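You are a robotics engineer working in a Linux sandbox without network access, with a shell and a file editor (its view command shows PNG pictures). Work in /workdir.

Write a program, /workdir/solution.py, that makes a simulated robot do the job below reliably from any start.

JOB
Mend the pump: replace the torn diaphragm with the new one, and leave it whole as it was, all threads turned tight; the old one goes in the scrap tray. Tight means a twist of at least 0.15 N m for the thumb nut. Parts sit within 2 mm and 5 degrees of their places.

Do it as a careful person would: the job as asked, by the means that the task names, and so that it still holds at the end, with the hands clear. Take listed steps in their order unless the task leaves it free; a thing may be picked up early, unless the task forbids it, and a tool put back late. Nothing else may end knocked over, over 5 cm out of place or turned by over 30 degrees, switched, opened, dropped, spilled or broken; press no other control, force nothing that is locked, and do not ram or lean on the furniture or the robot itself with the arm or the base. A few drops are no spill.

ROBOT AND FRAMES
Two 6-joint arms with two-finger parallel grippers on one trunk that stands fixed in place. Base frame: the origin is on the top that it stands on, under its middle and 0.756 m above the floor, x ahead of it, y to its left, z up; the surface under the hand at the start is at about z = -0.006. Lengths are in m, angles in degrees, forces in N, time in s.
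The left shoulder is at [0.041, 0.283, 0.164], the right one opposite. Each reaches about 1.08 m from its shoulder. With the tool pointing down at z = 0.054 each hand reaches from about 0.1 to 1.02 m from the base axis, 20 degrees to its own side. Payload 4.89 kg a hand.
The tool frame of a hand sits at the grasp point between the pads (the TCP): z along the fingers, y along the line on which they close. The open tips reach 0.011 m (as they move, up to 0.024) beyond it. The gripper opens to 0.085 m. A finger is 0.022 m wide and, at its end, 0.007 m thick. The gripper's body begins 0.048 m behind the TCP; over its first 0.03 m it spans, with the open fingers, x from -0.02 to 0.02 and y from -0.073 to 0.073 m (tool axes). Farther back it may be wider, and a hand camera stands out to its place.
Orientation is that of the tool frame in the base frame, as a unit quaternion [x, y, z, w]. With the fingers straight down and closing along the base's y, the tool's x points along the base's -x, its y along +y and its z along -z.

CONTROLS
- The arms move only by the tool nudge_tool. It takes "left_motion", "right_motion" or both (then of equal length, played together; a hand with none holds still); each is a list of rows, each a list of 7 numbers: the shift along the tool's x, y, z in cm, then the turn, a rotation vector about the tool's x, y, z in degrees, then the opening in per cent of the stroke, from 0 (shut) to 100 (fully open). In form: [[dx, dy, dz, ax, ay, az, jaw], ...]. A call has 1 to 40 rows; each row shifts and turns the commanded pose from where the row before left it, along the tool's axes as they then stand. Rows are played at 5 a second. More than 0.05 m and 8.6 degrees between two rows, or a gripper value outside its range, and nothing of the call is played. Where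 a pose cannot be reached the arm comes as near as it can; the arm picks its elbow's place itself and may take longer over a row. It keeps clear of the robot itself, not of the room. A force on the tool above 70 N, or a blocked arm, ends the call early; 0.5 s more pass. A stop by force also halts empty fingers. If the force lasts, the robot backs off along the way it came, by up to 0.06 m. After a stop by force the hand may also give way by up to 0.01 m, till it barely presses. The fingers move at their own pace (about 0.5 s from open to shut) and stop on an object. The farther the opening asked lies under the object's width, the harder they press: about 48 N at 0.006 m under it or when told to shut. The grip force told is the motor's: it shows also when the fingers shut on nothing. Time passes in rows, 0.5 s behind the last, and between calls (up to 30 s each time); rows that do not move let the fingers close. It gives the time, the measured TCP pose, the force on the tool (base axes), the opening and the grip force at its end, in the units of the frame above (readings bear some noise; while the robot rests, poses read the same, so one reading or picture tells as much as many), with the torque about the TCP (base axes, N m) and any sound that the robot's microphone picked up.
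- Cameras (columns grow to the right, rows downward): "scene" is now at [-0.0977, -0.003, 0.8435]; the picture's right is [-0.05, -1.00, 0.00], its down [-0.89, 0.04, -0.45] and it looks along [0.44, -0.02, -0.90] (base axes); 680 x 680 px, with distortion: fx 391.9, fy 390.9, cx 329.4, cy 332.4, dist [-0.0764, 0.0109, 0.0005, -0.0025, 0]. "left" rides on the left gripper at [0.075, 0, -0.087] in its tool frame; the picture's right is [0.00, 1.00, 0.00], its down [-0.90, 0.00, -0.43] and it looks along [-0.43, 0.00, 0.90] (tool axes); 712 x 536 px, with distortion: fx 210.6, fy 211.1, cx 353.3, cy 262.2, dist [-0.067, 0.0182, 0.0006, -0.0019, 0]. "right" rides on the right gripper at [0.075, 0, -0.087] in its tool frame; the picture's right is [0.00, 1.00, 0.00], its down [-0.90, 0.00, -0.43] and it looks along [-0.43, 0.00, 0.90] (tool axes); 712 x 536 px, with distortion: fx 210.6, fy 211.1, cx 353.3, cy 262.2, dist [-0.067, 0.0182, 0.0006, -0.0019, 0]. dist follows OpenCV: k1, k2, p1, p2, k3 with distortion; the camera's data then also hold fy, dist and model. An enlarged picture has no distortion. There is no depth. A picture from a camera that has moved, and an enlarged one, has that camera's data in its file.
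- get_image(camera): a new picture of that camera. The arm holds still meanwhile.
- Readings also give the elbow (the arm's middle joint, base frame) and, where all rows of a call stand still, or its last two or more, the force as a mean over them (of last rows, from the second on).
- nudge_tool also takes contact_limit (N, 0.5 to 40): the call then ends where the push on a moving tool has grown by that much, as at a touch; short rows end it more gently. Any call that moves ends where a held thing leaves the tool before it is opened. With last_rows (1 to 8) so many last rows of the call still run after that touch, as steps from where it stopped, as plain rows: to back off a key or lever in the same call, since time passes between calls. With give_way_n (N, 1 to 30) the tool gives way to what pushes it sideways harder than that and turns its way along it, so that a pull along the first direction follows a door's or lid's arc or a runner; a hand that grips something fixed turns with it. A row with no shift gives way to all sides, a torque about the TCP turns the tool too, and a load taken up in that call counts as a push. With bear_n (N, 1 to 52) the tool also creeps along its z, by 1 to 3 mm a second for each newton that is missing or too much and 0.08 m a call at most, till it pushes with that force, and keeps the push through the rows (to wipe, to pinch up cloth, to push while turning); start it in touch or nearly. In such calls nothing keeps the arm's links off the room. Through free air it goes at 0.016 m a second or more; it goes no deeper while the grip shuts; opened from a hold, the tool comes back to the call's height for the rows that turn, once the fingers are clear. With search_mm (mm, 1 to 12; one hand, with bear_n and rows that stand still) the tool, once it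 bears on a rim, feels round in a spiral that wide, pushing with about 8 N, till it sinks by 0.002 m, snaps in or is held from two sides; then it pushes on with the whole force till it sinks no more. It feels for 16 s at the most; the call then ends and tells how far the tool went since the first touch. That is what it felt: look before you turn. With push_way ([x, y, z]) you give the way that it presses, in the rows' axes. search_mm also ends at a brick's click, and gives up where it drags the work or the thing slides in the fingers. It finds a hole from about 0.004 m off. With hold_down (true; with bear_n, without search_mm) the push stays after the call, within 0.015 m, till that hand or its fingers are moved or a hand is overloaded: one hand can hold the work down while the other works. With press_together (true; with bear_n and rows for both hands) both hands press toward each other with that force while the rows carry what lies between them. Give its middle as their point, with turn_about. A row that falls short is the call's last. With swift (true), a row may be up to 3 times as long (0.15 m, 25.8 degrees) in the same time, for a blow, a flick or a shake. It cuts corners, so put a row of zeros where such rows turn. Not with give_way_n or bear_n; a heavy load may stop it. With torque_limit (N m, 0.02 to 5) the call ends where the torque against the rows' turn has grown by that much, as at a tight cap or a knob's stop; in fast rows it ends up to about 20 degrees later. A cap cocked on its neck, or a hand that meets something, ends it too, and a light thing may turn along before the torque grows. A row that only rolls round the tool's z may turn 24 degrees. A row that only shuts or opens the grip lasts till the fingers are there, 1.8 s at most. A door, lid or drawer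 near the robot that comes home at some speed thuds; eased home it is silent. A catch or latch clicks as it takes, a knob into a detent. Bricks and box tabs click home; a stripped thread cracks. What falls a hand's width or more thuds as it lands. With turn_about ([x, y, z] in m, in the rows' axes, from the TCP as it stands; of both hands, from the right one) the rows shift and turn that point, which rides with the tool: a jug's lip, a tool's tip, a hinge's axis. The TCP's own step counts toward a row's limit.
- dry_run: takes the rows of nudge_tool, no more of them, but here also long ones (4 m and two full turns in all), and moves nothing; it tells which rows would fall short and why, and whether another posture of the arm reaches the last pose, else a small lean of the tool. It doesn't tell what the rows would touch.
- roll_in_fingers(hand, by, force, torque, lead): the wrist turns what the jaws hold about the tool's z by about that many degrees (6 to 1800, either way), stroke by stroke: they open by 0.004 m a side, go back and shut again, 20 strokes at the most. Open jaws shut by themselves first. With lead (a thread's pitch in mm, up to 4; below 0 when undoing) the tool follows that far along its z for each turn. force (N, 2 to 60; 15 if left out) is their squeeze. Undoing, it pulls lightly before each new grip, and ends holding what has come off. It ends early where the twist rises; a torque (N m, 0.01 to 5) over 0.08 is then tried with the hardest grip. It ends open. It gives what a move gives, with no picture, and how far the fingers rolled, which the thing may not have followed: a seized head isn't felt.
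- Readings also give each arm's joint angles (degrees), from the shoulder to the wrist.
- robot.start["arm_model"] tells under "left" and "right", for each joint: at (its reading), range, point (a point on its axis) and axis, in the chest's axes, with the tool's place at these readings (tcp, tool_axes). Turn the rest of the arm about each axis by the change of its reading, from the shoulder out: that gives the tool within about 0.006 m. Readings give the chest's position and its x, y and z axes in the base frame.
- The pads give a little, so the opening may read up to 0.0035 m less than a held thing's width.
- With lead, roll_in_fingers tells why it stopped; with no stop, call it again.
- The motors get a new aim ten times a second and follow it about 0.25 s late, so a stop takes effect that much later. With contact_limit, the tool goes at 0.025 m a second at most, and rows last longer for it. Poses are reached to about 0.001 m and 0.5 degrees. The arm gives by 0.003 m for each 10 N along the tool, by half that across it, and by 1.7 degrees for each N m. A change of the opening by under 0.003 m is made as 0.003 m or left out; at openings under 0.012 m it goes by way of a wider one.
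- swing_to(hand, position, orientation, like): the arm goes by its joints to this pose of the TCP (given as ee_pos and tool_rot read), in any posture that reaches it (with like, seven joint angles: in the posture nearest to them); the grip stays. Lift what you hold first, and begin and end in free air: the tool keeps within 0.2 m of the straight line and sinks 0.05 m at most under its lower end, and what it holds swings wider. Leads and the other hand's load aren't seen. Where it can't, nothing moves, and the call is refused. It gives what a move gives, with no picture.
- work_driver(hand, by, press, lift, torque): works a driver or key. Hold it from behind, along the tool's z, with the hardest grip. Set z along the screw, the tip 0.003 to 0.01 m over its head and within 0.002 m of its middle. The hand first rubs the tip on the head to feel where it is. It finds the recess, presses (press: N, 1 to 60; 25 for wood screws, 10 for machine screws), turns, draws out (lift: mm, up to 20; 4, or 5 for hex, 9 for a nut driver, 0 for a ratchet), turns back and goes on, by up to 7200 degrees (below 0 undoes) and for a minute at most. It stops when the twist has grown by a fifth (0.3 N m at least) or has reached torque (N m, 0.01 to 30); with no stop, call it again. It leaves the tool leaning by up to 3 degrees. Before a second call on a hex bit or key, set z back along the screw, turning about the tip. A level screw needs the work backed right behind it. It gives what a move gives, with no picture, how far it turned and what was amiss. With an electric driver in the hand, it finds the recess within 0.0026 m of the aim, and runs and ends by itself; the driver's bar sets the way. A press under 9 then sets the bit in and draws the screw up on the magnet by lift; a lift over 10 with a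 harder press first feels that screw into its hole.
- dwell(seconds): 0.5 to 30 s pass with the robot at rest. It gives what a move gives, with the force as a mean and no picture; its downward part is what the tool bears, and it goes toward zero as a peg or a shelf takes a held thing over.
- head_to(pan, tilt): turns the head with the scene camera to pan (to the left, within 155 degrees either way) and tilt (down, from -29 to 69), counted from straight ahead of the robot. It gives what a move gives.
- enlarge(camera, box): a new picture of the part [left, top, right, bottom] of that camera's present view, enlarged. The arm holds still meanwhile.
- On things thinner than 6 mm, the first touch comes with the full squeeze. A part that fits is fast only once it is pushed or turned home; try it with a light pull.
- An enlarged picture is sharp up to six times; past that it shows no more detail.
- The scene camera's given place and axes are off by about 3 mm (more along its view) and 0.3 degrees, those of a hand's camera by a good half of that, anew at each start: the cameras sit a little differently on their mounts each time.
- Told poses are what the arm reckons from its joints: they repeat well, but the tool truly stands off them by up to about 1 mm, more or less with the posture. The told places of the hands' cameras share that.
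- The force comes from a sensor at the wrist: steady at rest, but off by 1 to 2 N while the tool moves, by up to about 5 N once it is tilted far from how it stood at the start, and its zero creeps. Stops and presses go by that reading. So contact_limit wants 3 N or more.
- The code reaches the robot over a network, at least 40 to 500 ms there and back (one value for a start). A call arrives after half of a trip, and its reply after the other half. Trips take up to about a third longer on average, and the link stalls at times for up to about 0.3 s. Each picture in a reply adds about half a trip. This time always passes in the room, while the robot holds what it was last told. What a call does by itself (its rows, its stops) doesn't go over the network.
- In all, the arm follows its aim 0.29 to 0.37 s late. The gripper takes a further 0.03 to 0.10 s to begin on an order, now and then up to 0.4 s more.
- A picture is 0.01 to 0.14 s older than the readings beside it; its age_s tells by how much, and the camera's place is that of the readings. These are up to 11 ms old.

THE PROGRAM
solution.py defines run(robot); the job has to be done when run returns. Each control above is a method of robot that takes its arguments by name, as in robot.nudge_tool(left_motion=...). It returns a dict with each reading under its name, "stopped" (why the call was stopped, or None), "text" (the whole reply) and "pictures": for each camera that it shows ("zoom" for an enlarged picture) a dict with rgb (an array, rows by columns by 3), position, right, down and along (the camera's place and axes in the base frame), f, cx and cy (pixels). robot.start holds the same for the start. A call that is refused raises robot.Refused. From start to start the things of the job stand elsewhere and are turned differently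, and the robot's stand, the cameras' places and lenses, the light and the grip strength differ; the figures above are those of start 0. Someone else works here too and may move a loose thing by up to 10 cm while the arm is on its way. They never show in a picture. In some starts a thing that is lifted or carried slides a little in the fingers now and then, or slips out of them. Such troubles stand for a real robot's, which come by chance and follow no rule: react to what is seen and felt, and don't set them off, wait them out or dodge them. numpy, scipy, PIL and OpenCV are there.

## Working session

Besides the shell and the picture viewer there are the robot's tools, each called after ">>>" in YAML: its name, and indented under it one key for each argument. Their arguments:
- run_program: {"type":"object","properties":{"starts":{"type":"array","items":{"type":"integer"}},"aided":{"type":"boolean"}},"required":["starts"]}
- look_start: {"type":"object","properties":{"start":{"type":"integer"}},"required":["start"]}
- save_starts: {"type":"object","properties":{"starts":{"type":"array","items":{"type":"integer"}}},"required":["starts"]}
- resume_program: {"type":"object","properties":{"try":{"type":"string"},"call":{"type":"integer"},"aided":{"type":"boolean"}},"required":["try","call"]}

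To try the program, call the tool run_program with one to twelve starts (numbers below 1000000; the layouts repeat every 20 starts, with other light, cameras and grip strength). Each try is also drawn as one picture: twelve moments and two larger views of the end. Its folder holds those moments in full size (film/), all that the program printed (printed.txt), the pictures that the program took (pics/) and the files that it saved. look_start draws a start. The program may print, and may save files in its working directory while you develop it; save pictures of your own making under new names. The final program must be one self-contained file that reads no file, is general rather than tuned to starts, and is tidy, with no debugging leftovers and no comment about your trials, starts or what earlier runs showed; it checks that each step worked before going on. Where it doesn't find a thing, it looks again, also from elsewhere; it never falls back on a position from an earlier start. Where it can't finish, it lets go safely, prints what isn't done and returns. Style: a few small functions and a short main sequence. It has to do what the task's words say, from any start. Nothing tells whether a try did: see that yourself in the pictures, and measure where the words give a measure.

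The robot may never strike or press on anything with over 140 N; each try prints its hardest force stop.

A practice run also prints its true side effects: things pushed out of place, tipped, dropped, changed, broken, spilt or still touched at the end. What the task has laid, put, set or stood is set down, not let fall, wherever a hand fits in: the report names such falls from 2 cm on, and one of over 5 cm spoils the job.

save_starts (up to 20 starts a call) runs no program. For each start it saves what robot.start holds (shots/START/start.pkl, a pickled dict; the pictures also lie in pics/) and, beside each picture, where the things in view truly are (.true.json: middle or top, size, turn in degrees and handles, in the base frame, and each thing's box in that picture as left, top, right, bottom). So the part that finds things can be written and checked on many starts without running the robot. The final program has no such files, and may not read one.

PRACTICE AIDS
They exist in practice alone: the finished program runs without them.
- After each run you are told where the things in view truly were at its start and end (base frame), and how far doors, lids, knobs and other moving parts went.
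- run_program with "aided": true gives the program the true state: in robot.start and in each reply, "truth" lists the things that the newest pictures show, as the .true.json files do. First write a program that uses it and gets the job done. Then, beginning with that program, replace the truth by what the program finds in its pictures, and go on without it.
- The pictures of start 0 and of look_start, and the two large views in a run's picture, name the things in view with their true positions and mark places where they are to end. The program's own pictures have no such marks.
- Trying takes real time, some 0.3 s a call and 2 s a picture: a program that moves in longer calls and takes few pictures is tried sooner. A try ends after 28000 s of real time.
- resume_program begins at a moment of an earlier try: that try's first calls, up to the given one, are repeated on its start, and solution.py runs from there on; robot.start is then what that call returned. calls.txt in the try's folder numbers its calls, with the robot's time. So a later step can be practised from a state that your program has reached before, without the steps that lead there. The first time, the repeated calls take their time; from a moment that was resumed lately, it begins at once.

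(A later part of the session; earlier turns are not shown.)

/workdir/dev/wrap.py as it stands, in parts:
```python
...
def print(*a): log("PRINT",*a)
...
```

```bash
cd /workdir && wc dev/core.py && cat dev/core.py | head -520
```

```text
  756  4019 33945 dev/core.py
"""Mend the vacuum pump: nuts off, head off, swap the diaphragm, head on, nuts tight.

The right arm does the work and finds everything with its hand camera. The head (cover and
valve plate) is handled in one grip, which keeps the two loose valves shut in between them.
Lengths are in m and angles in degrees; a part's position is the middle of its underside.
"""
from dataclasses import dataclass
from functools import partial
from itertools import permutations, product
from typing import Callable, NamedTuple

import cv2
import numpy as np
from numpy.linalg import norm
from scipy.optimize import least_squares
from scipy.spatial.transform import Rotation

UP = np.array([0.0, 0.0, 1.0])
DOWN = Rotation.from_quat([0, 1, 0, 0])

STROKE = 0.085          # widest opening of the gripper
TIP = 0.024             # shut finger tips beyond the TCP
CAMERA_OUT = 0.075      # hand camera beside the tool's axis
PLAY = 0.016            # room between a part and the open fingers, both sides together

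STUD_SPACING = 0.076
PORT_SPACING = 0.042    # the head's two brass hose ports ...
PORT_OUT = 0.039        # ... and how far their middles stand from its long axis
NUT_HEIGHT = 0.013
PITCH_MM = 1.0
TORQUE = 0.3            # N m

# Heights above the table.
DIAPHRAGM_SEAT, HEAD_SEAT, NUT_SEAT = 0.083, 0.088, 0.130
TRAY_FLOOR = 0.004
CARRY = 0.155           # a carried part clears the studs
LOOKOUT = 0.32          # the hand clears the leaflet

LOOKOUTS = [(0.25, 0.0), (0.2, 0.2), (0.27, -0.2), (0.08, -0.15), (0.08, 0.12),
            (0.45, 0.15), (0.47, -0.08), (0.42, -0.35)]
TRIES = 6


class Mishap(Exception):
    """A step went wrong in a way that another try may put right."""


class Unfinished(Exception):
    """The job cannot go on."""


def at(point, z):
    return np.array([point[0], point[1], z])


def apart(a, b):
    return norm(np.subtract(a[:2], b[:2]))


def heading(yaw):
    return np.array([np.cos(np.radians(yaw)), np.sin(np.radians(yaw)), 0.0])


def bearing(vector):
    return np.degrees(np.arctan2(vector[1], vector[0]))


def attitude(yaw, lean=0.0):
    """Fingers down, leaning about their closing line, the camera opposite heading(yaw)."""
    return Rotation.from_euler("ZY", [yaw, lean], degrees=True) * DOWN


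# ---------------------------------------------------------------------------- moving

class Arm:
    """Moves one hand to poses in the base frame and watches what it holds."""

    def __init__(self, robot, side):
        self.robot, self.side = robot, side
        self.opening, self.held = STROKE, None
        self.read(robot.start)
        self.resync()

    def read(self, reply):
        self.reply = reply
        self.pos = np.array(reply[f"{self.side}_ee_pos"])
        self.rot = Rotation.from_quat(reply[f"{self.side}_tool_rot"])
        self.force = np.array(reply[f"{self.side}_ft_force"])
        self.gap = reply[f"{self.side}_finger_gap"]

    def resync(self):
        """Take the measured pose for the commanded one, with the yaw as the wrist is wound."""
        self.aim, self.aim_rot = self.pos, self.rot
        joints = self.reply[f"{self.side}_joint angles"]
        wound = (joints[0] - joints[6]) * (1 if self.side == "right" else -1)
        yaw, self.lean, _ = (self.rot * DOWN.inv()).as_euler("ZYX", degrees=True)
        self.yaw = yaw + 360 * round((wound - yaw) / 360)

    def rows(self, poses, step, turn):
        """Rows along straight lines through poses, each of them (x, y, z, yaw, lean)."""
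        last, rot, rows = np.array([*self.aim, self.yaw, self.lean]), self.aim_rot, []
        for pose in np.array(poses):
            change = pose - last
            count = int(max(norm(change[:3]) / step, norm(change[3:]) / turn)) + 1
            for between in np.linspace(last, pose, count + 1)[1:]:
                turned = attitude(*between[3:])
                rows.append([*rot.inv().apply(change[:3]) * 100 / count,
                             *(rot.inv() * turned).as_rotvec(degrees=True)])
                rot = turned
            last = pose
        return rows

    def motion(self, rows):
        jaw = 100 * self.opening / STROKE
        return {f"{self.side}_motion": [[*map(float, row), jaw] for row in rows]}

    def reaches(self, *poses):
        reply = self.robot.dry_run(**self.motion(self.rows(poses, 0.3, 45)))
        return "fall short" not in reply["text"]

    def play(self, rows, rest=0, **options):
        """Play rows and then rest for some more; True if all of them ran."""
        rows = rows + [[0] * 6] * rest
        for first in range(0, len(rows), 40):
            self.read(self.robot.nudge_tool(**self.motion(rows[first:first + 40]), **options))
            if self.held and abs(self.gap - self.held.width) > 0.004:
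                self.resync()
                part, self.held = self.held, None
                part.pos = at(self.pos, part.pos[2])
                raise Mishap(f"the {part.name} is not in the fingers")
            if "out of reach" in self.reply["text"]:
                self.resync()
                raise Mishap("a pose is out of reach")
            if self.reply["stopped"]:
                return False
        return True

    def feel(self, pos, yaw=None, lean=None, step=0.04, rest=0, **options):
        """Go straight to a pose; False if something stops the hand on the way."""
        yaw = self.yaw if yaw is None else yaw
        lean = self.lean if lean is None else lean
        if not self.play(self.rows([(*pos, yaw, lean)], step, 7), rest, **options):
            self.resync()
            return False
        self.aim, self.aim_rot, self.yaw, self.lean = np.array(pos), attitude(yaw, lean), yaw, lean
        if rest:  # at rest in free air, the reading shows how far the command has drifted
            drift = (self.rot * self.aim_rot.inv()).as_rotvec()
            self.aim = self.aim + 0.4 * (self.pos - self.aim)
            self.aim_rot = Rotation.from_rotvec(0.4 * drift) * self.aim_rot
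        return True

    def move(self, *pose, **options):
        if not self.feel(*pose, **options):
            raise Mishap(f"a move was cut short: {self.reply['stopped']}")

    def travel(self, pos, *turn, **options):
        """Go to a pose by rising first and sinking last."""
        if pos[2] > self.aim[2] + 0.003:
            self.move(at(self.aim, pos[2]))
        elif pos[2] < self.aim[2] - 0.003:
            self.move(at(pos, self.aim[2]), *turn)
        self.move(pos, *turn, **options)

    def sink(self, depth, force, step=0.003):
        """Go down until the push has grown by force; False if nothing is met."""
        return not self.feel(self.aim - depth * UP, step=step, contact_limit=force)

    def bear(self, rows, force, **options):
        self.play(rows, bear_n=force, **options)
        self.resync()

    def roll(self, degrees, **options):
        """Turn a nut stroke by stroke; gives the reason if that ended early."""
        self.read(self.robot.roll_in_fingers(hand=self.side, by=degrees, force=30,
                                             lead=float(np.copysign(PITCH_MM, degrees)), **options))
        self.resync()
        return self.reply["stopped"] or ""

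    def jaws(self, opening):
        self.opening = opening
        self.play([], rest=2)

    def grip(self, part):
        self.held = part
        self.jaws(part.width - 0.009)

    def release(self):
        part, self.held = self.held, None
        self.jaws(part.width + PLAY)


# ---------------------------------------------------------------------------- seeing

class Sight(NamedTuple):
    point: np.ndarray
    yaw: float
    length: float
    width: float


class View:
    """A hand camera picture of the square of a given half width round a point."""

    SIZE = 600
    HUES = {"brass": (46, 15, 0.35), "orange": (17, 13, 0.5), "blue": (228, 22, 0.55),
            "brown": (27, 13, 0.35), "red": (357, 14, 0.35)}  # hue, spread, least saturation

    def __init__(self, picture, mount, centre, half):
        self.picture, self.centre, self.half = picture, centre, half
        self.scale = 2 * half / self.SIZE
        self.origin, self.axes = self.placed(mount)

    def placed(self, mount):
        """The camera's place and axes, given how it is shifted and turned on its mount."""
        axes = np.column_stack([self.picture[key] for key in ("right", "down", "along")])
        return (self.picture["position"] + axes @ mount[:3],
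                axes @ Rotation.from_rotvec(mount[3:]).as_matrix())

    def point(self, cell, level):
        return at(self.centre[:2] - self.half + self.scale * np.asarray(cell), level)

    def cell(self, point):
        cell = (point[:2] - self.centre[:2] + self.half) / self.scale
        return tuple(int(c) for c in np.clip(cell, 0, self.SIZE - 1))

    def plan(self, level):
        """Hue, saturation and brightness against neutral grey, laid out on a level plane."""
        lens = np.array([[self.picture["f"], 0, self.picture["cx"]],
                         [0, self.picture["f"], self.picture["cy"]], [0, 0, 1]])
        grid = np.column_stack([[self.scale, 0, 0], [0, self.scale, 0],
                                self.point((0, 0), level) - self.origin])
        rgb = cv2.GaussianBlur(np.float32(self.picture["rgb"]), (0, 0), 1.0)
        grey = rgb[(rgb.min(axis=2) > 0.7 * rgb.max(axis=2)) & (rgb.min(axis=2) > 50)]
        rgb /= np.median(grey, axis=0) if len(grey) > 2000 else 128
        return cv2.split(cv2.cvtColor(cv2.warpPerspective(
            rgb, lens @ self.axes.T @ grid, (self.SIZE, self.SIZE),
            flags=cv2.INTER_LINEAR | cv2.WARP_INVERSE_MAP), cv2.COLOR_RGB2HSV))

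    def mask(self, colour, level):
        hue, saturation, value = self.plan(level)
        if colour == "black":
            return np.uint8(value < 0.42)
        middle, spread, least = self.HUES[colour]
        return np.uint8((abs((hue - middle + 180) % 360 - 180) < spread)
                        & (saturation > least) & (saturation * value > 0.07))

    def blobs(self, colour, level):
        """The convex outlines of a colour's patches, measured on a level plane."""
        mask = cv2.morphologyEx(self.mask(colour, level), cv2.MORPH_OPEN, np.ones((3, 3)))
        mask = cv2.morphologyEx(mask, cv2.MORPH_CLOSE, np.ones((7, 7)))
        found = []
        for contour in cv2.findContours(mask, cv2.RETR_EXTERNAL, cv2.CHAIN_APPROX_SIMPLE)[0]:
            hull = cv2.convexHull(contour)
            moments = cv2.moments(hull)
            if moments["m00"] * self.scale ** 2 > 15e-6:
                _, (a, b), angle = cv2.minAreaRect(hull)
                cell = moments["m10"] / moments["m00"], moments["m01"] / moments["m00"]
                found.append(Sight(self.point(cell, level), angle + 90 * (a < b),
                                   max(a, b) * self.scale, min(a, b) * self.scale))
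        return found

    def room(self, level, ignore=None):
        """For each cell, the distance to the nearest thing that is not bare table."""
        _, saturation, value = self.plan(level)
        shade = cv2.GaussianBlur(np.log(value + 0.1), (0, 0), 0.0015 / self.scale)
        slope = np.hypot(*np.gradient(shade, self.scale))
        bare = cv2.medianBlur(np.uint8((slope < 35) & (saturation < 0.3) & (value > 0.42)), 3)
        if ignore:
            cv2.circle(bare, self.cell(ignore.pos), int((ignore.radius + 0.009) / self.scale), 1, -1)
        return cv2.distanceTransform(np.pad(bare[1:-1, 1:-1], 1), cv2.DIST_L2, 5).T * self.scale


def nuts_in(view, level):
    return [blob for blob in view.blobs("brass", level)
            if 0.019 < blob.length < 0.033 and 0.011 < blob.width < 0.027]


def discs_in(colour, view, level):
    return [blob for blob in view.blobs(colour, level) if 0.045 < blob.width and blob.length < 0.06]


def trays_in(view, level):
    return [blob for blob in view.blobs("red", level)
            if 0.12 < blob.length < 0.15 and 0.1 < blob.width < 0.13]


def heads_in(view, level):
    """Heads, known by their ports: the inlet has a blue collar, the outlet an orange one."""
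    ports = [blob for blob in view.blobs("brass", level) if 0.009 < blob.length < 0.019]
    collars = view.blobs("blue", level), view.blobs("orange", level)
    found = []
    for inlet, outlet in permutations(ports, 2):
        back = np.cross(inlet.point - outlet.point, UP) / PORT_SPACING
        marked = any(apart(collar.point, port.point - 0.009 * back) < 0.005
                     for port, seen in zip((inlet, outlet), collars) for collar in seen)
        if marked and abs(norm(back) - 1) < 0.12:
            middle = (inlet.point + outlet.point) / 2 - PORT_OUT * back
            found.append(inlet._replace(point=middle, yaw=bearing(back)))
    return found


def meeting(origin_a, point_a, origin_b, point_b):
    """Where two lines of sight come nearest, and by how much they miss each other."""
    ray_a, ray_b = point_a - origin_a, point_b - origin_b
    s, t = np.linalg.lstsq(np.column_stack([ray_a, -ray_b]), origin_b - origin_a, rcond=None)[0]
    a, b = origin_a + s * ray_a, origin_b + t * ray_b
    return (a + b) / 2, norm(a - b)


class Camera:
    """The right hand's camera."""

    def __init__(self, robot, arm):
        self.robot, self.arm, self.mount = robot, arm, np.zeros(6)
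        self.lens = robot.start["pictures"]["right"]
        self.place = arm.rot.inv().apply(self.lens["position"] - arm.pos)
        self.axes = arm.rot.inv().apply([self.lens[key] for key in ("right", "down", "along")])

    def view(self, centre, half):
        corners = centre + half * np.array([[1, 1, 0], [1, -1, 0], [-1, 1, 0], [-1, -1, 0]])
        rays = (self.arm.rot.inv().apply(corners - self.arm.pos) - self.place) @ self.axes.T
        pixels = self.lens["f"] * rays[:, :2] / rays[:, 2:] + (self.lens["cx"], self.lens["cy"])
        pixels = np.clip(pixels, 0, self.lens["rgb"].shape[1::-1])
        box = [int(edge) for edge in (*pixels.min(axis=0), *pixels.max(axis=0))]
        picture = self.robot.enlarge(camera="right", box=box)["pictures"]["zoom"]
        return View(picture, self.mount, centre, half)

    def calibrate(self, sightings):
        """Fit the mount so that all (view, point) sightings of one point agree; gives that point."""
        def misfit(guess):
            errors = [guess[:3] / 0.002, guess[3:6] / 0.003]
            for view, point in sightings:
                origin, axes = view.placed(guess[:6])
                ray = axes @ view.axes.T @ (point - view.origin)
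                seen = origin + ray * (point[2] - origin[2]) / ray[2]
                errors.append((seen[:2] - guess[6:]) / 0.0002)
            return np.concatenate(errors)

        first = sightings[0][1]
        fit = least_squares(misfit, [*self.mount, *first[:2]], x_scale=0.001).x
        self.mount = fit[:6]
        return at(fit[6:], first[2])


# ---------------------------------------------------------------------------- handling

@dataclass(eq=False)
class Part:
    name: str
    detect: Callable
    level: float            # height of what the detector sees, above the underside
    radius: float
    width: float = 0.0      # between the fingers
    hold: float = 0.0       # height of the TCP above the underside when it is gripped
    seat: np.ndarray = None
    pos: np.ndarray = None
    sight: Sight = None
    in_hand: np.ndarray = None


class Bench:
    """Finds, picks up and sets down the parts round the pump."""

    def __init__(self, robot):
        self.arm = Arm(robot, "right")
        self.camera = Camera(robot, self.arm)
        self.nuts = [Part("thumb nut", nuts_in, 0.0075, 0.011, 0.022, 0.0265) for _ in range(2)]
        self.head = Part("head", heads_in, 0.032, 0.056, 0.054, 0.027)
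        self.old = Part("torn diaphragm", partial(discs_in, "brown"), 0.003, 0.026, 0.018, 0.0305)
        self.new = Part("new diaphragm", partial(discs_in, "black"), 0.003, 0.026, 0.018, 0.0305)
        self.tray = Part("scrap tray", trays_in, 0.024, 0.085)
        self.table, self.pump_yaw = 0.0, 0.0

    def look(self, centre, half=0.17, aside=CAMERA_OUT, yaw=90, height=LOOKOUT):
        """A view from above; the camera is plumb over the centre unless told otherwise."""
        self.arm.travel(at(centre + aside * heading(yaw), self.table + height), yaw, 0, rest=2)
        return self.camera.view(centre, half)

    def spotted(self, part, view, near, within):
        sights = [sight for sight in part.detect(view, near[2] + part.level)
                  if apart(sight.point, near) < within]
        if not sights:
            raise Mishap(f"the {part.name} is not where it was expected")
        return min(sights, key=lambda sight: apart(sight.point, near))

    def candidates(self, part, views):
        """(position, sight) of each such part that two views agree on, on the table or pump."""
        others = [nut.pos for nut in self.nuts if nut is not part and part in self.nuts]
        for floor in [self.table] + ([] if part.seat is None else [part.seat[2]]):
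            for a, b in product(*(part.detect(view, floor + part.level) for view in views)):
                point, miss = meeting(views[0].origin, a.point, views[1].origin, b.point)
                pos = point - part.level * UP
                borne = floor == self.table or apart(pos, self.head.seat) < 0.065
                if (borne and miss < 0.003 and -0.015 < pos[2] - floor < 0.05
                        and all(apart(pos, other) > 0.012 for other in others)):
                    yield pos, a

    def find(self, part):
        """Look for a part where it was last, then all over the table; gives a view from over it."""
        places = ([] if part.pos is None else [part.pos]) + LOOKOUTS
        for _ in range(len(places) + 3):
            if not places:
                break
            centre = at(places.pop(0), self.table)
            try:
                views = self.look(centre), self.look(centre, aside=0)
            except Mishap:
                if self.arm.held is None and self.arm.opening < 0.03:
                    raise
                continue
            found = list(self.candidates(part, views))
            if found:
                part.pos, part.sight = min(found, key=lambda one: apart(one[0], centre))
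                if apart(part.pos, centre) < 0.03:
                    return views[0]
                places.insert(0, part.pos)
        raise Unfinished(f"the {part.name} was not found")

    def hindrance(self, part, room, view, pose):
        """How far the hand, taken as a set of balls, would cut into the pump or other things."""
        side = (part.width + PLAY) / 2
        balls = [(0, 0, -0.11, 0.043, 0.3), (0.08, 0, -0.1, 0.04, 0.3)]
        for sign in (1, -1):
            balls += [(0, sign * (side + 0.002), 0.012, 0.011, 3),
                      (0, sign * (side + 0.025), -0.04, 0.022, 0.3)]
        boxes = [((0, 0, 0), (0.033, 0.054, 0.145)), ((0.09, 0, 0), (0.06, 0.038, 0.08))]
        to_pump, cost = Rotation.from_euler("z", -self.pump_yaw, degrees=True), 0.0
        for *offset, radius, weight in balls:
            ball = pose[:3] + attitude(*pose[3:]).apply(offset)
            local = to_pump.apply(ball - at(self.head.seat, self.table))
            clear = min(norm(np.maximum(abs(local - middle) - half, 0)) for middle, half in boxes)
            cost += 5 * max(radius - clear, 0) + weight * max(radius - room[view.cell(ball)], 0)
        return cost + abs(pose[3] - 90) * 1e-5 + abs(pose[4]) * 1e-3

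    def grasp(self, part, yaw, lean):
        """The pose that takes a part by the finger tips, clear of what it lies on."""
        pads = part.pos + UP * (part.hold - 0.018 + 0.011 * abs(np.sin(np.radians(lean))))
        return np.array([*pads - attitude(yaw, lean).apply(0.018 * UP), yaw, lean])

    def best_grasp(self, part, view, yaws):
        room = view.room(self.table, ignore=part)
        poses = [self.grasp(part, yaw, lean) for yaw in yaws for lean in (0, -20, 20, -35, 35)]
        for pose in sorted(poses, key=partial(self.hindrance, part, room, view)):
            if self.arm.reaches((*at(pose, self.arm.aim[2]), *pose[3:]), pose):
                return pose
        raise Unfinished(f"the {part.name} is out of reach")

    def topple(self, nut, view):
        """Brush a nut that stands on its rim over onto a face."""
        axis = nut.sight.yaw + 90
        nut.pos = at(nut.pos, self.table)
        *_, yaw, lean = self.best_grasp(nut, view, axis % 90 + np.array([-90, 0, 90]))
        room = view.room(self.table, ignore=nut)
        way = max(heading(axis), -heading(axis), key=lambda w: room[view.cell(nut.pos - 0.035 * w)])
        start = self.grasp(nut, yaw, lean)[:3] + 0.0135 * UP - 0.023 * way
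        self.arm.opening = 0.0
        self.arm.travel(start + 0.03 * UP, yaw, lean)
        self.arm.move(start, contact_limit=5)
        self.arm.move(start + 0.022 * way + 0.008 * UP, step=0.003, contact_limit=5)

    def pick(self, part):
        """Find a part and close the fingers on it."""
        arm = self.arm
        arm.opening = part.width + PLAY
        view = self.find(part)
        if part in self.nuts and part.sight.width < 0.018 and part.pos[2] < self.table + 0.02:
            self.topple(part, view)
            raise Mishap("the thumb nut stood on its rim")
        if apart(part.pos, part.seat) < 0.008 and part.pos[2] > self.table + 0.06:
            turn = self.pump_yaw + 90, 0
        elif part is self.head:
            turn = self.best_grasp(part, view, part.sight.yaw % 180 + np.array([-90, 90]))[3:]
        else:
            turn = self.best_grasp(part, view, range(-90, 211, 30))[3:]
        arm.travel(self.grasp(part, *turn)[:3] + 0.05 * UP, *turn, rest=2)
        close = self.camera.view(part.pos + part.level * UP, part.radius + 0.02)
        sight = self.spotted(part, close, part.pos, 0.01)
        point, miss = meeting(view.origin, part.sight.point, close.origin, sight.point)
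        if miss > 0.002:
            raise Mishap(f"the {part.name} has moved")
        part.pos = point - part.level * UP
        if abs(part.pos[2] - self.table) < 0.003:
            part.pos = at(part.pos, self.table)
            sight = self.spotted(part, close, part.pos, 0.01)
            part.pos = at(sight.point, self.table)
        elif norm(part.pos - part.seat) < 0.003 and apart(part.pos, part.seat) < 0.0015:
            part.pos = part.seat
        if part is self.head:
            turn = turn[0] + (sight.yaw - turn[0]) % 180 - 90, turn[1]
        part.sight = sight
        pos = self.grasp(part, *turn)[:3]
        arm.move(pos + 0.04 * UP if part is self.head else pos + 0.02 * UP, *turn)
        arm.move(pos, step=0.005, rest=2, contact_limit=8)
        part.in_hand = arm.rot.inv().apply(part.pos - arm.pos) * (1, 0, 1)
        arm.grip(part)

    def pose_for(self, part, pos, yaw, lean):
        """The pose of the hand that brings the held part to a position."""
        return (*pos - attitude(yaw, lean).apply(part.in_hand), yaw, lean)

    def carry(self, part, pos, yaw, lean=0, rest=0):
        """Take the held part over everything to a position."""
        pose = self.pose_for(part, pos, yaw, lean)
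        over = at(pose, pose[2] + max(self.table + CARRY - pos[2], 0))
        self.arm.travel(over, yaw, lean)
        self.arm.move(pose[:3], rest=rest)

    def free_spot(self, part):
        """The nearest bare place on the working arm's side of the pump."""
        centre = at(self.head.seat + (0.12, -0.2, 0), self.table)
        view = self.look(centre, 0.3, aside=0.15)
        room = view.room(self.table)
        spots = [view.point(cell, self.table)
                 for cell in np.argwhere(room[::15, ::15] > max(part.radius + 0.03, 0.055)) * 15]
        spots = [spot for spot in spots if spot[1] < self.head.seat[1] - 0.1]
        for spot in sorted(spots, key=lambda spot: apart(spot, self.head.seat)):
            if apart(spot, (0.06, -0.42)) > 0.28 and self.arm.reaches(
                    (*at(spot, self.table + CARRY), 90, 0), (*spot + 0.02 * UP, 90, 0)):
                return spot
        raise Unfinished(f"there is no room for the {part.name}")
```

```bash
cd /workdir && sed -n 521,1200p dev/core.py; cat dev/wrap.py
```

```text
    def lay(self, part, spot, yaw=None, lean=None):
        """Set the held part down at a spot."""
        arm = self.arm
        yaw = arm.yaw if yaw is None else yaw
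        self.carry(part, spot + 0.03 * UP, yaw, arm.lean if lean is None else lean)
        if not arm.sink(0.04, 8 if part is self.head else 4, step=0.004):
            raise Mishap(f"nothing bears the {part.name}")
        part.pos = spot
        arm.release()
        arm.move(arm.aim + 0.05 * UP)

    def touch(self, point):
        """The height of the surface at a point, felt with the shut fingers."""
        arm = self.arm
        arm.opening = 0.0
        arm.travel(point + (TIP + 0.015) * UP, self.pump_yaw + 90, 0, rest=2)
        idle = arm.force[2]
        if not arm.sink(0.03, 4, step=0.002):
            raise Mishap("nothing was felt where the pump should be")
        height = arm.pos[2] - TIP
        arm.move(arm.aim + 0.025 * UP)
        return height

    def transfer(self, part, put):
        """Pick a part up and have put() place it; after a mishap, begin again where it lies."""
        for _ in range(TRIES):
            try:
                if self.arm.held is None:
                    self.pick(part)
                    if part in self.nuts and apart(part.pos, part.seat) < 0.003:
                        unscrew(self, part)
                    elif abs(self.arm.lean) > 5:
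                        raise Mishap(f"the {part.name} could only be taken aslant")
                return put(self, part)
            except Mishap as mishap:
                print(f"Trying again: {mishap}.")
                self.clear_hand()
        raise Unfinished(f"the {part.name} could not be put in its place")

    def clear_hand(self):
        """Set down whatever the hand holds, and raise it."""
        arm = self.arm
        try:
            if arm.held:
                part, lean = arm.held, arm.lean
                self.lay(part, self.free_spot(part), 90, lean if abs(lean) > 5 else 0)
        except Mishap as mishap:
            print(f"While setting it down: {mishap}.")
        arm.feel(at(arm.aim, self.table + LOOKOUT))


# ---------------------------------------------------------------------------- the steps

def park_left_arm(robot):
    """Swing the idle arm out to its side, which turns its shoulder away from the work."""
    arm = Arm(robot, "left")
    axis = np.array(robot.start["arm_model"]["left"]["point"][0])
    for yaw in (20, 60, 95):
        arm.travel(at(axis + 0.45 * heading(yaw), 0.42), yaw, 0)


def sight_pump(bench):
    """Rough places of the two nuts, the nearer to the working arm first."""
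    nut = bench.nuts[0]
    for place in LOOKOUTS:
        centre = at(place, bench.table + NUT_SEAT + nut.level)
        view = bench.look(centre, 0.16)
        for a, b in permutations(nuts_in(view, centre[2]), 2):
            scale = apart(a.point, b.point) / STUD_SPACING
            if abs(scale - 1) < 0.07 and a.point[1] < b.point[1]:
                return [view.origin + (sight.point - view.origin) / scale - nut.level * UP
                        for sight in (a, b)]
    raise Unfinished("the pump was not found")


def survey(bench):
    """Feel the pump's height, calibrate the camera on a nut and measure where the parts sit."""
    nut = bench.nuts[0]
    first, second = sight_pump(bench)
    top = bench.touch(first + NUT_HEIGHT * UP)
    bench.table = top - NUT_HEIGHT - NUT_SEAT
    first[2] = second[2] = bench.table + NUT_SEAT
    bench.arm.opening = nut.width + PLAY

    def sighting(pos, aside, yaw, height):
        view = bench.look(pos + nut.level * UP, 0.031, aside, yaw, height)
        return view, bench.spotted(nut, view, pos, 0.012).point

    low, high = NUT_SEAT + nut.hold + 0.05, NUT_SEAT + LOOKOUT
    stations = [(0, 90, low), (CAMERA_OUT, 90, low), (CAMERA_OUT, -90, low),
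                (CAMERA_OUT, -90, high), (CAMERA_OUT, 90, high)]
    first = at(bench.camera.calibrate([sighting(first, *station) for station in stations]), first[2])
    second = at(sighting(second, CAMERA_OUT, 90, low)[1], first[2])
    if abs(apart(first, second) - STUD_SPACING) > 0.0015:
        raise Unfinished("the pump could not be measured")
    bench.pump_yaw = bearing(np.cross(second - first, UP))
    middle = (first + second) / 2
    seats = [first, second, at(middle, bench.table + HEAD_SEAT), at(middle, bench.table + DIAPHRAGM_SEAT)]
    for part, seat in zip([*bench.nuts, bench.head, bench.old], seats):
        part.seat = part.pos = seat
    bench.new.seat = bench.old.seat
    bench.find(bench.new)
    bench.find(bench.tray)


def unscrew(bench, nut):
    """Turn the gripped nut until it comes off its stud in the fingers."""
    arm = bench.arm
    arm.held = None
    for _ in range(6):
        if "come off" in arm.roll(-1800):
            nut.in_hand = nut.hold * UP
            arm.held = nut
            return
    arm.jaws(nut.width + PLAY)
    raise Mishap("the thumb nut does not come off")


def put_aside(bench, part):
    spot = bench.free_spot(part)
    bench.transfer(part, lambda bench, part: bench.lay(part, spot, bench.pump_yaw + 90, 0))


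def scrap(bench, old):
    """Lay the torn diaphragm in the tray, and see that it lies there."""
    arm, tray = bench.arm, bench.tray
    bench.find(tray)
    outward = heading(bearing(tray.pos - (0.06, -0.42, 0)))
    for shift, yaw, lean in [(0, 90, 0), (0.015, 90, 0), (0.015, bearing(outward), 12),
                             (0.015, bearing(outward), 25)]:
        spot = at(tray.pos + shift * outward, bench.table + TRAY_FLOOR)
        if arm.reaches(bench.pose_for(old, at(spot, bench.table + CARRY), yaw, lean),
                       bench.pose_for(old, spot - 0.01 * UP, yaw, lean)):
            break
    else:
        raise Unfinished("the scrap tray is out of reach")
    bench.lay(old, spot, yaw, lean)
    view = bench.find(tray)
    bench.spotted(old, view, at(tray.pos, spot[2]), 0.035)


def seat_diaphragm(bench, new):
    """Press the new diaphragm into the recess, and see and feel that it lies home."""
    arm = bench.arm
    bench.carry(new, new.seat + 0.02 * UP, bench.pump_yaw + 90, rest=2)
    arm.sink(0.03, 5)
    arm.bear([], 15, rest=3, search_mm=3)
    new.pos = new.seat
    arm.release()
    arm.move(arm.aim + 0.03 * UP)
    height = bench.touch(new.seat + 0.0175 * UP)
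    print("boss", height - new.seat[2])
    view = bench.look(new.seat, 0.045, height=0.2)
    bench.spotted(new, view, new.seat, 0.0015)


def seat_head(bench, head):
    """Lower the head over the studs the way round that it came off, and feel that it is down."""
    arm = bench.arm
    side = np.sign(np.sin(np.radians(arm.yaw - head.sight.yaw)))
    bench.carry(head, at(head.seat, bench.table + CARRY), bench.pump_yaw + 90 * side, rest=2)
    home = head.seat[2] + head.in_hand[2]
    for _ in range(4):
        arm.sink(arm.aim[2] - home + 0.006, 10, step=0.004)
        if arm.pos[2] < home + 0.015:
            break
        arm.bear([], 12, rest=3, search_mm=4)
    else:
        raise Mishap("the head does not go over the studs")
    head.pos = head.seat
    arm.release()
    arm.move(arm.aim + 0.06 * UP)
    top = at(head.seat, bench.table + NUT_SEAT)
    if abs(bench.touch(top) - top[2]) > 0.0012:
        raise Mishap("the head is not down on the pump")


def start_nut(bench, nut):
    """Set a nut on its stud and turn it, without letting go, until a light pull finds it fast."""
    arm = bench.arm
    bench.carry(nut, at(nut.seat, bench.table + CARRY), 190, rest=2)
    arm.sink(0.025, 4, step=0.002)
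    arm.bear([], 8, rest=3, search_mm=3)
    arm.bear([[0, 0, 0, 0, 0, 8]] * 32, 5, turn_about=[float(v) for v in nut.in_hand])
    if arm.feel(arm.aim + 0.0035 * UP, step=0.0005, contact_limit=10) and arm.force[2] > -3:
        raise Mishap("the thumb nut has not caught its thread")
    nut.pos = nut.seat
    arm.release()


def tighten(bench, nut):
    """Run a started nut down, tighten it with the finger tips clear of the cover, feel its top."""
    arm = bench.arm
    for rise in (0.005, 0.003, 0.001, 0.001, 0.001, 0.001):
        arm.opening = nut.width + PLAY
        arm.move(nut.seat + (nut.hold + rise) * UP, 150, 0, rest=2)
        if "torque asked" in arm.roll(1800, torque=TORQUE):
            break
    else:
        raise Unfinished("a thumb nut does not get tight")
    arm.move(arm.aim + 0.03 * UP)
    top = nut.seat + NUT_HEIGHT * UP
    if abs(bench.touch(top) - top[2]) > 0.0012:
        raise Unfinished("a thumb nut is stuck above the cover")


def fit_nut(bench, nut):
    bench.transfer(nut, start_nut)
    tighten(bench, nut)


def run(robot):
    bench = Bench(robot)
    first, second = bench.nuts
    steps = [
        ("move the left arm aside", partial(park_left_arm, robot)),
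        ("find the pump, the new diaphragm and the tray", partial(survey, bench)),
        ("take the first nut off", partial(put_aside, bench, first)),
        ("take the second nut off", partial(put_aside, bench, second)),
        ("lift the head off", partial(put_aside, bench, bench.head)),
        ("scrap the torn diaphragm", partial(bench.transfer, bench.old, scrap)),
        ("fit the new diaphragm", partial(bench.transfer, bench.new, seat_diaphragm)),
        ("put the head back", partial(bench.transfer, bench.head, seat_head)),
        ("fit and tighten the second nut", partial(fit_nut, bench, second)),
        ("fit and tighten the first nut", partial(fit_nut, bench, first)),
    ]
    for done, (_, step) in enumerate(steps):
        try:
            step()
        except (Mishap, Unfinished, robot.Refused) as trouble:
            print(f"Stopped: {trouble}. Not done: {'; '.join(name for name, _ in steps[done:])}.")
            break
    else:
        print("The pump is mended and both nuts are tight.")
    bench.clear_hand()

# ======== practice wrapper
import builtins, sys, traceback
np.set_printoptions(precision=1, suppress=True, linewidth=200)
def log(*a):
    with open("log.txt","a") as f: builtins.print(*a,file=f)
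def print(*a): log("PRINT",*a)
TRUE={}
NAMES={"thumb nut":"thumb nut","head":"valve plate","torn diaphragm":"torn diaphragm","new diaphragm":"new diaphragm","scrap tray":"scrap tray"}
def true_of(part,near):
    c=[t for t in TRUE.get("t",[]) if t["name"]==NAMES[part.name]]
    if not c: return None
    t=min(c,key=lambda t:apart(t["centre"],near))
    return at(t["centre"],t["foot_top_z"][0]),t["tilt"],t["yaw"]
class Spy:
    def __init__(s,robot): s.r=robot; s.start=robot.start; s.Refused=robot.Refused; s.n=0; s.bench=None
    def __getattr__(s,name):
        f=getattr(s.r,name)
        def g(**kw):
            r=f(**kw); s.n+=1
            if "truth" in r: TRUE["t"]=r["truth"]
            who=">".join(fr.name for fr in traceback.extract_stack()[:-1] if fr.name not in("run","core_run","g","play","feel","move","<module>","<lambda>","<listcomp>","w","main","transfer"))[-44:]
            if "right_ee_pos" in r and "left_motion" not in kw:
                e=(Rotation.from_quat(r["right_tool_rot"])*DOWN.inv()).as_euler("ZYX",degrees=True)
                extra={k:v for k,v in r.items() if (not k.startswith(("left","right","chest","head","pictures","text","truth","stopped")) and k!="t") or ("right" in k and not k.startswith("right_") and "allow" not in k)}
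                h=""
                if s.bench and s.bench.arm.held and TRUE:
                    t=true_of(s.bench.arm.held,r["right_ee_pos"])
                    if t: h="in %s %s"%(Rotation.from_quat(r["right_tool_rot"]).inv().apply(t[0]-r["right_ee_pos"])*1000,t[1])
                st=(r["stopped"] or "").replace("(right hand): the force on the tool changed by as much as was asked; the commanded pose now lies on the row's line, as far along as the tool got","CONTACT")
                log(s.n,r["t"],who,np.array(r["right_ee_pos"])*1000,e,"F",np.array(r["right_ft_force"]),"Tz",r["right_ft_torque"][2],"gap %.1f"%(r["right_finger_gap"]*1000),h,st,extra or "")
            elif name!="nudge_tool": log(s.n,name,who,r["text"][:60])
            return r
        return g
def spy_on(cls,name):
    f=getattr(cls,name)
    def w(self,part,*a,**k):
        out=f(self,part,*a,**k)
        if name=="touch": log("EST touch",(out-part[2])*1000); return out
        t=true_of(part,part.pos) if name!="free_spot" else None
        log("EST",name,part.name,(out if name=="free_spot" else part.pos)*1000,"err",t and (part.pos-t[0])*1000,t and t[1:],part.sight and np.array(part.sight[1:])*(1,1000,1000))
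        return out
    setattr(cls,name,w)
for _n in("find","pick","touch","free_spot"): spy_on(Bench,_n)
_init=Bench.__init__
def _i(self,robot): _init(self,robot); robot.bench=self
Bench.__init__=_i
_cal=Camera.calibrate
def _c(self,s):
    p=_cal(self,s); res=[]
    for view,point in s:
        o,a=view.placed(self.mount); ray=a@view.axes.T@(point-view.origin); res+=list((o+ray*(point[2]-o[2])/ray[2]-p)[:2])
    log("EST calib",self.mount[:3]*1000,np.degrees(self.mount[3:]).round(2).tolist(),"res",(np.array(res)*1000).round(2).tolist(),p*1000); return p
Camera.calibrate=_c
core_run=run
def run(robot):
    spy=Spy(robot)
    try: main(spy)
    except Exception: log("CRASH",traceback.format_exc()[-900:])
    if TRUE:
        for t in robot.get_image(camera="right")["truth"]:
            if "centre" in t and t["name"]!="leaflet": log("END",t["name"],t["centre"],t["yaw"],t["tilt"])
main=core_run
```

```bash
cd /workdir && ls runs/ && ls runs/011_start0 && ls runs/011_start0/pics | head -100 | tr '\n' ' ' && python -c "
import pickle
s=pickle.load(open('shots/0/start.pkl','rb'))
print(s['arm_model']['right']['point'][0], s['arm_model']['left']['point'][0])
s=pickle.load(open('shots/7/start.pkl','rb'))
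print(s['arm_model']['right']['point'][0], s['arm_model']['left']['point'][0], s['arm_model']['right']['range'])
"; nproc
```

```text
002_start0
003_start0
004_start0
005_start0
006_start0
007_start0
008_start17
009_start1
009_start14
009_start2
009_start20
009_start21
009_start4
009_start5
009_start6
010_start0
010_start20
010_start25
010_start40
010_start5
010_start60
011_start0
calls.txt
film
film.png
log.txt
pics
printed.txt
solution.py
000_left.json 000_left.png 000_right.json 000_right.png 000_scene.json 000_scene.png 009_zoom.json 009_zoom.png 018_zoom.json 018_zoom.png 020_zoom.json 020_zoom.png 023_zoom.json 023_zoom.png 026_zoom.json 026_zoom.png 029_zoom.json 029_zoom.png 032_zoom.json 032_zoom.png 036_zoom.json 036_zoom.png 038_zoom.json 038_zoom.png 041_zoom.json 041_zoom.png 043_zoom.json 043_zoom.png 045_zoom.json 045_zoom.png 048_zoom.json 048_zoom.png 050_zoom.json 050_zoom.png 052_zoom.json 052_zoom.png 055_zoom.json 055_zoom.png 057_zoom.json 057_zoom.png 060_zoom.json 060_zoom.png 062_zoom.json 062_zoom.png 064_zoom.json 064_zoom.png 067_zoom.json 067_zoom.png 069_zoom.json 069_zoom.png 072_zoom.json 072_zoom.png 075_zoom.json 075_zoom.png 078_zoom.json 078_zoom.png 098_zoom.json 098_zoom.png 101_zoom.json 101_zoom.png 103_zoom.json 103_zoom.png 106_zoom.json 106_zoom.png 124_zoom.json 124_zoom.png 127_zoom.json 127_zoom.png 129_zoom.json 129_zoom.png 132_zoom.json 132_zoom.png 145_zoom.json 145_zoom.png 147_zoom.json 147_zoom.png 150_zoom.json 150_zoom.png 157_zoom.json 157_zoom.png 159_zoom.json 159_zoom.png 169_zoom.json 169_zoom.png 171_zoom.json 171_zoom.png 173_zoom.json 173_zoom.png 175_zoom.json 175_zoom.png 180_zoom.json 180_zoom.png 198_zoom.json 198_zoom.png 201_zoom.json 201_zoom.png 203_zoom.json 203_zoom.png 207_zoom.json 207_zoom.png [0.06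, -0.42, 0.0] [0.06, 0.42, 0.0]
[0.06, -0.42, 0.0] [0.06, 0.42, 0.0] [[-170.0, 170.0], [-95.0, 112.0], [0.0, 0.0], [2.0, 164.0], [-66.0, 273.0], [-170.0, 170.0], [-175.0, 175.0]]
2
```

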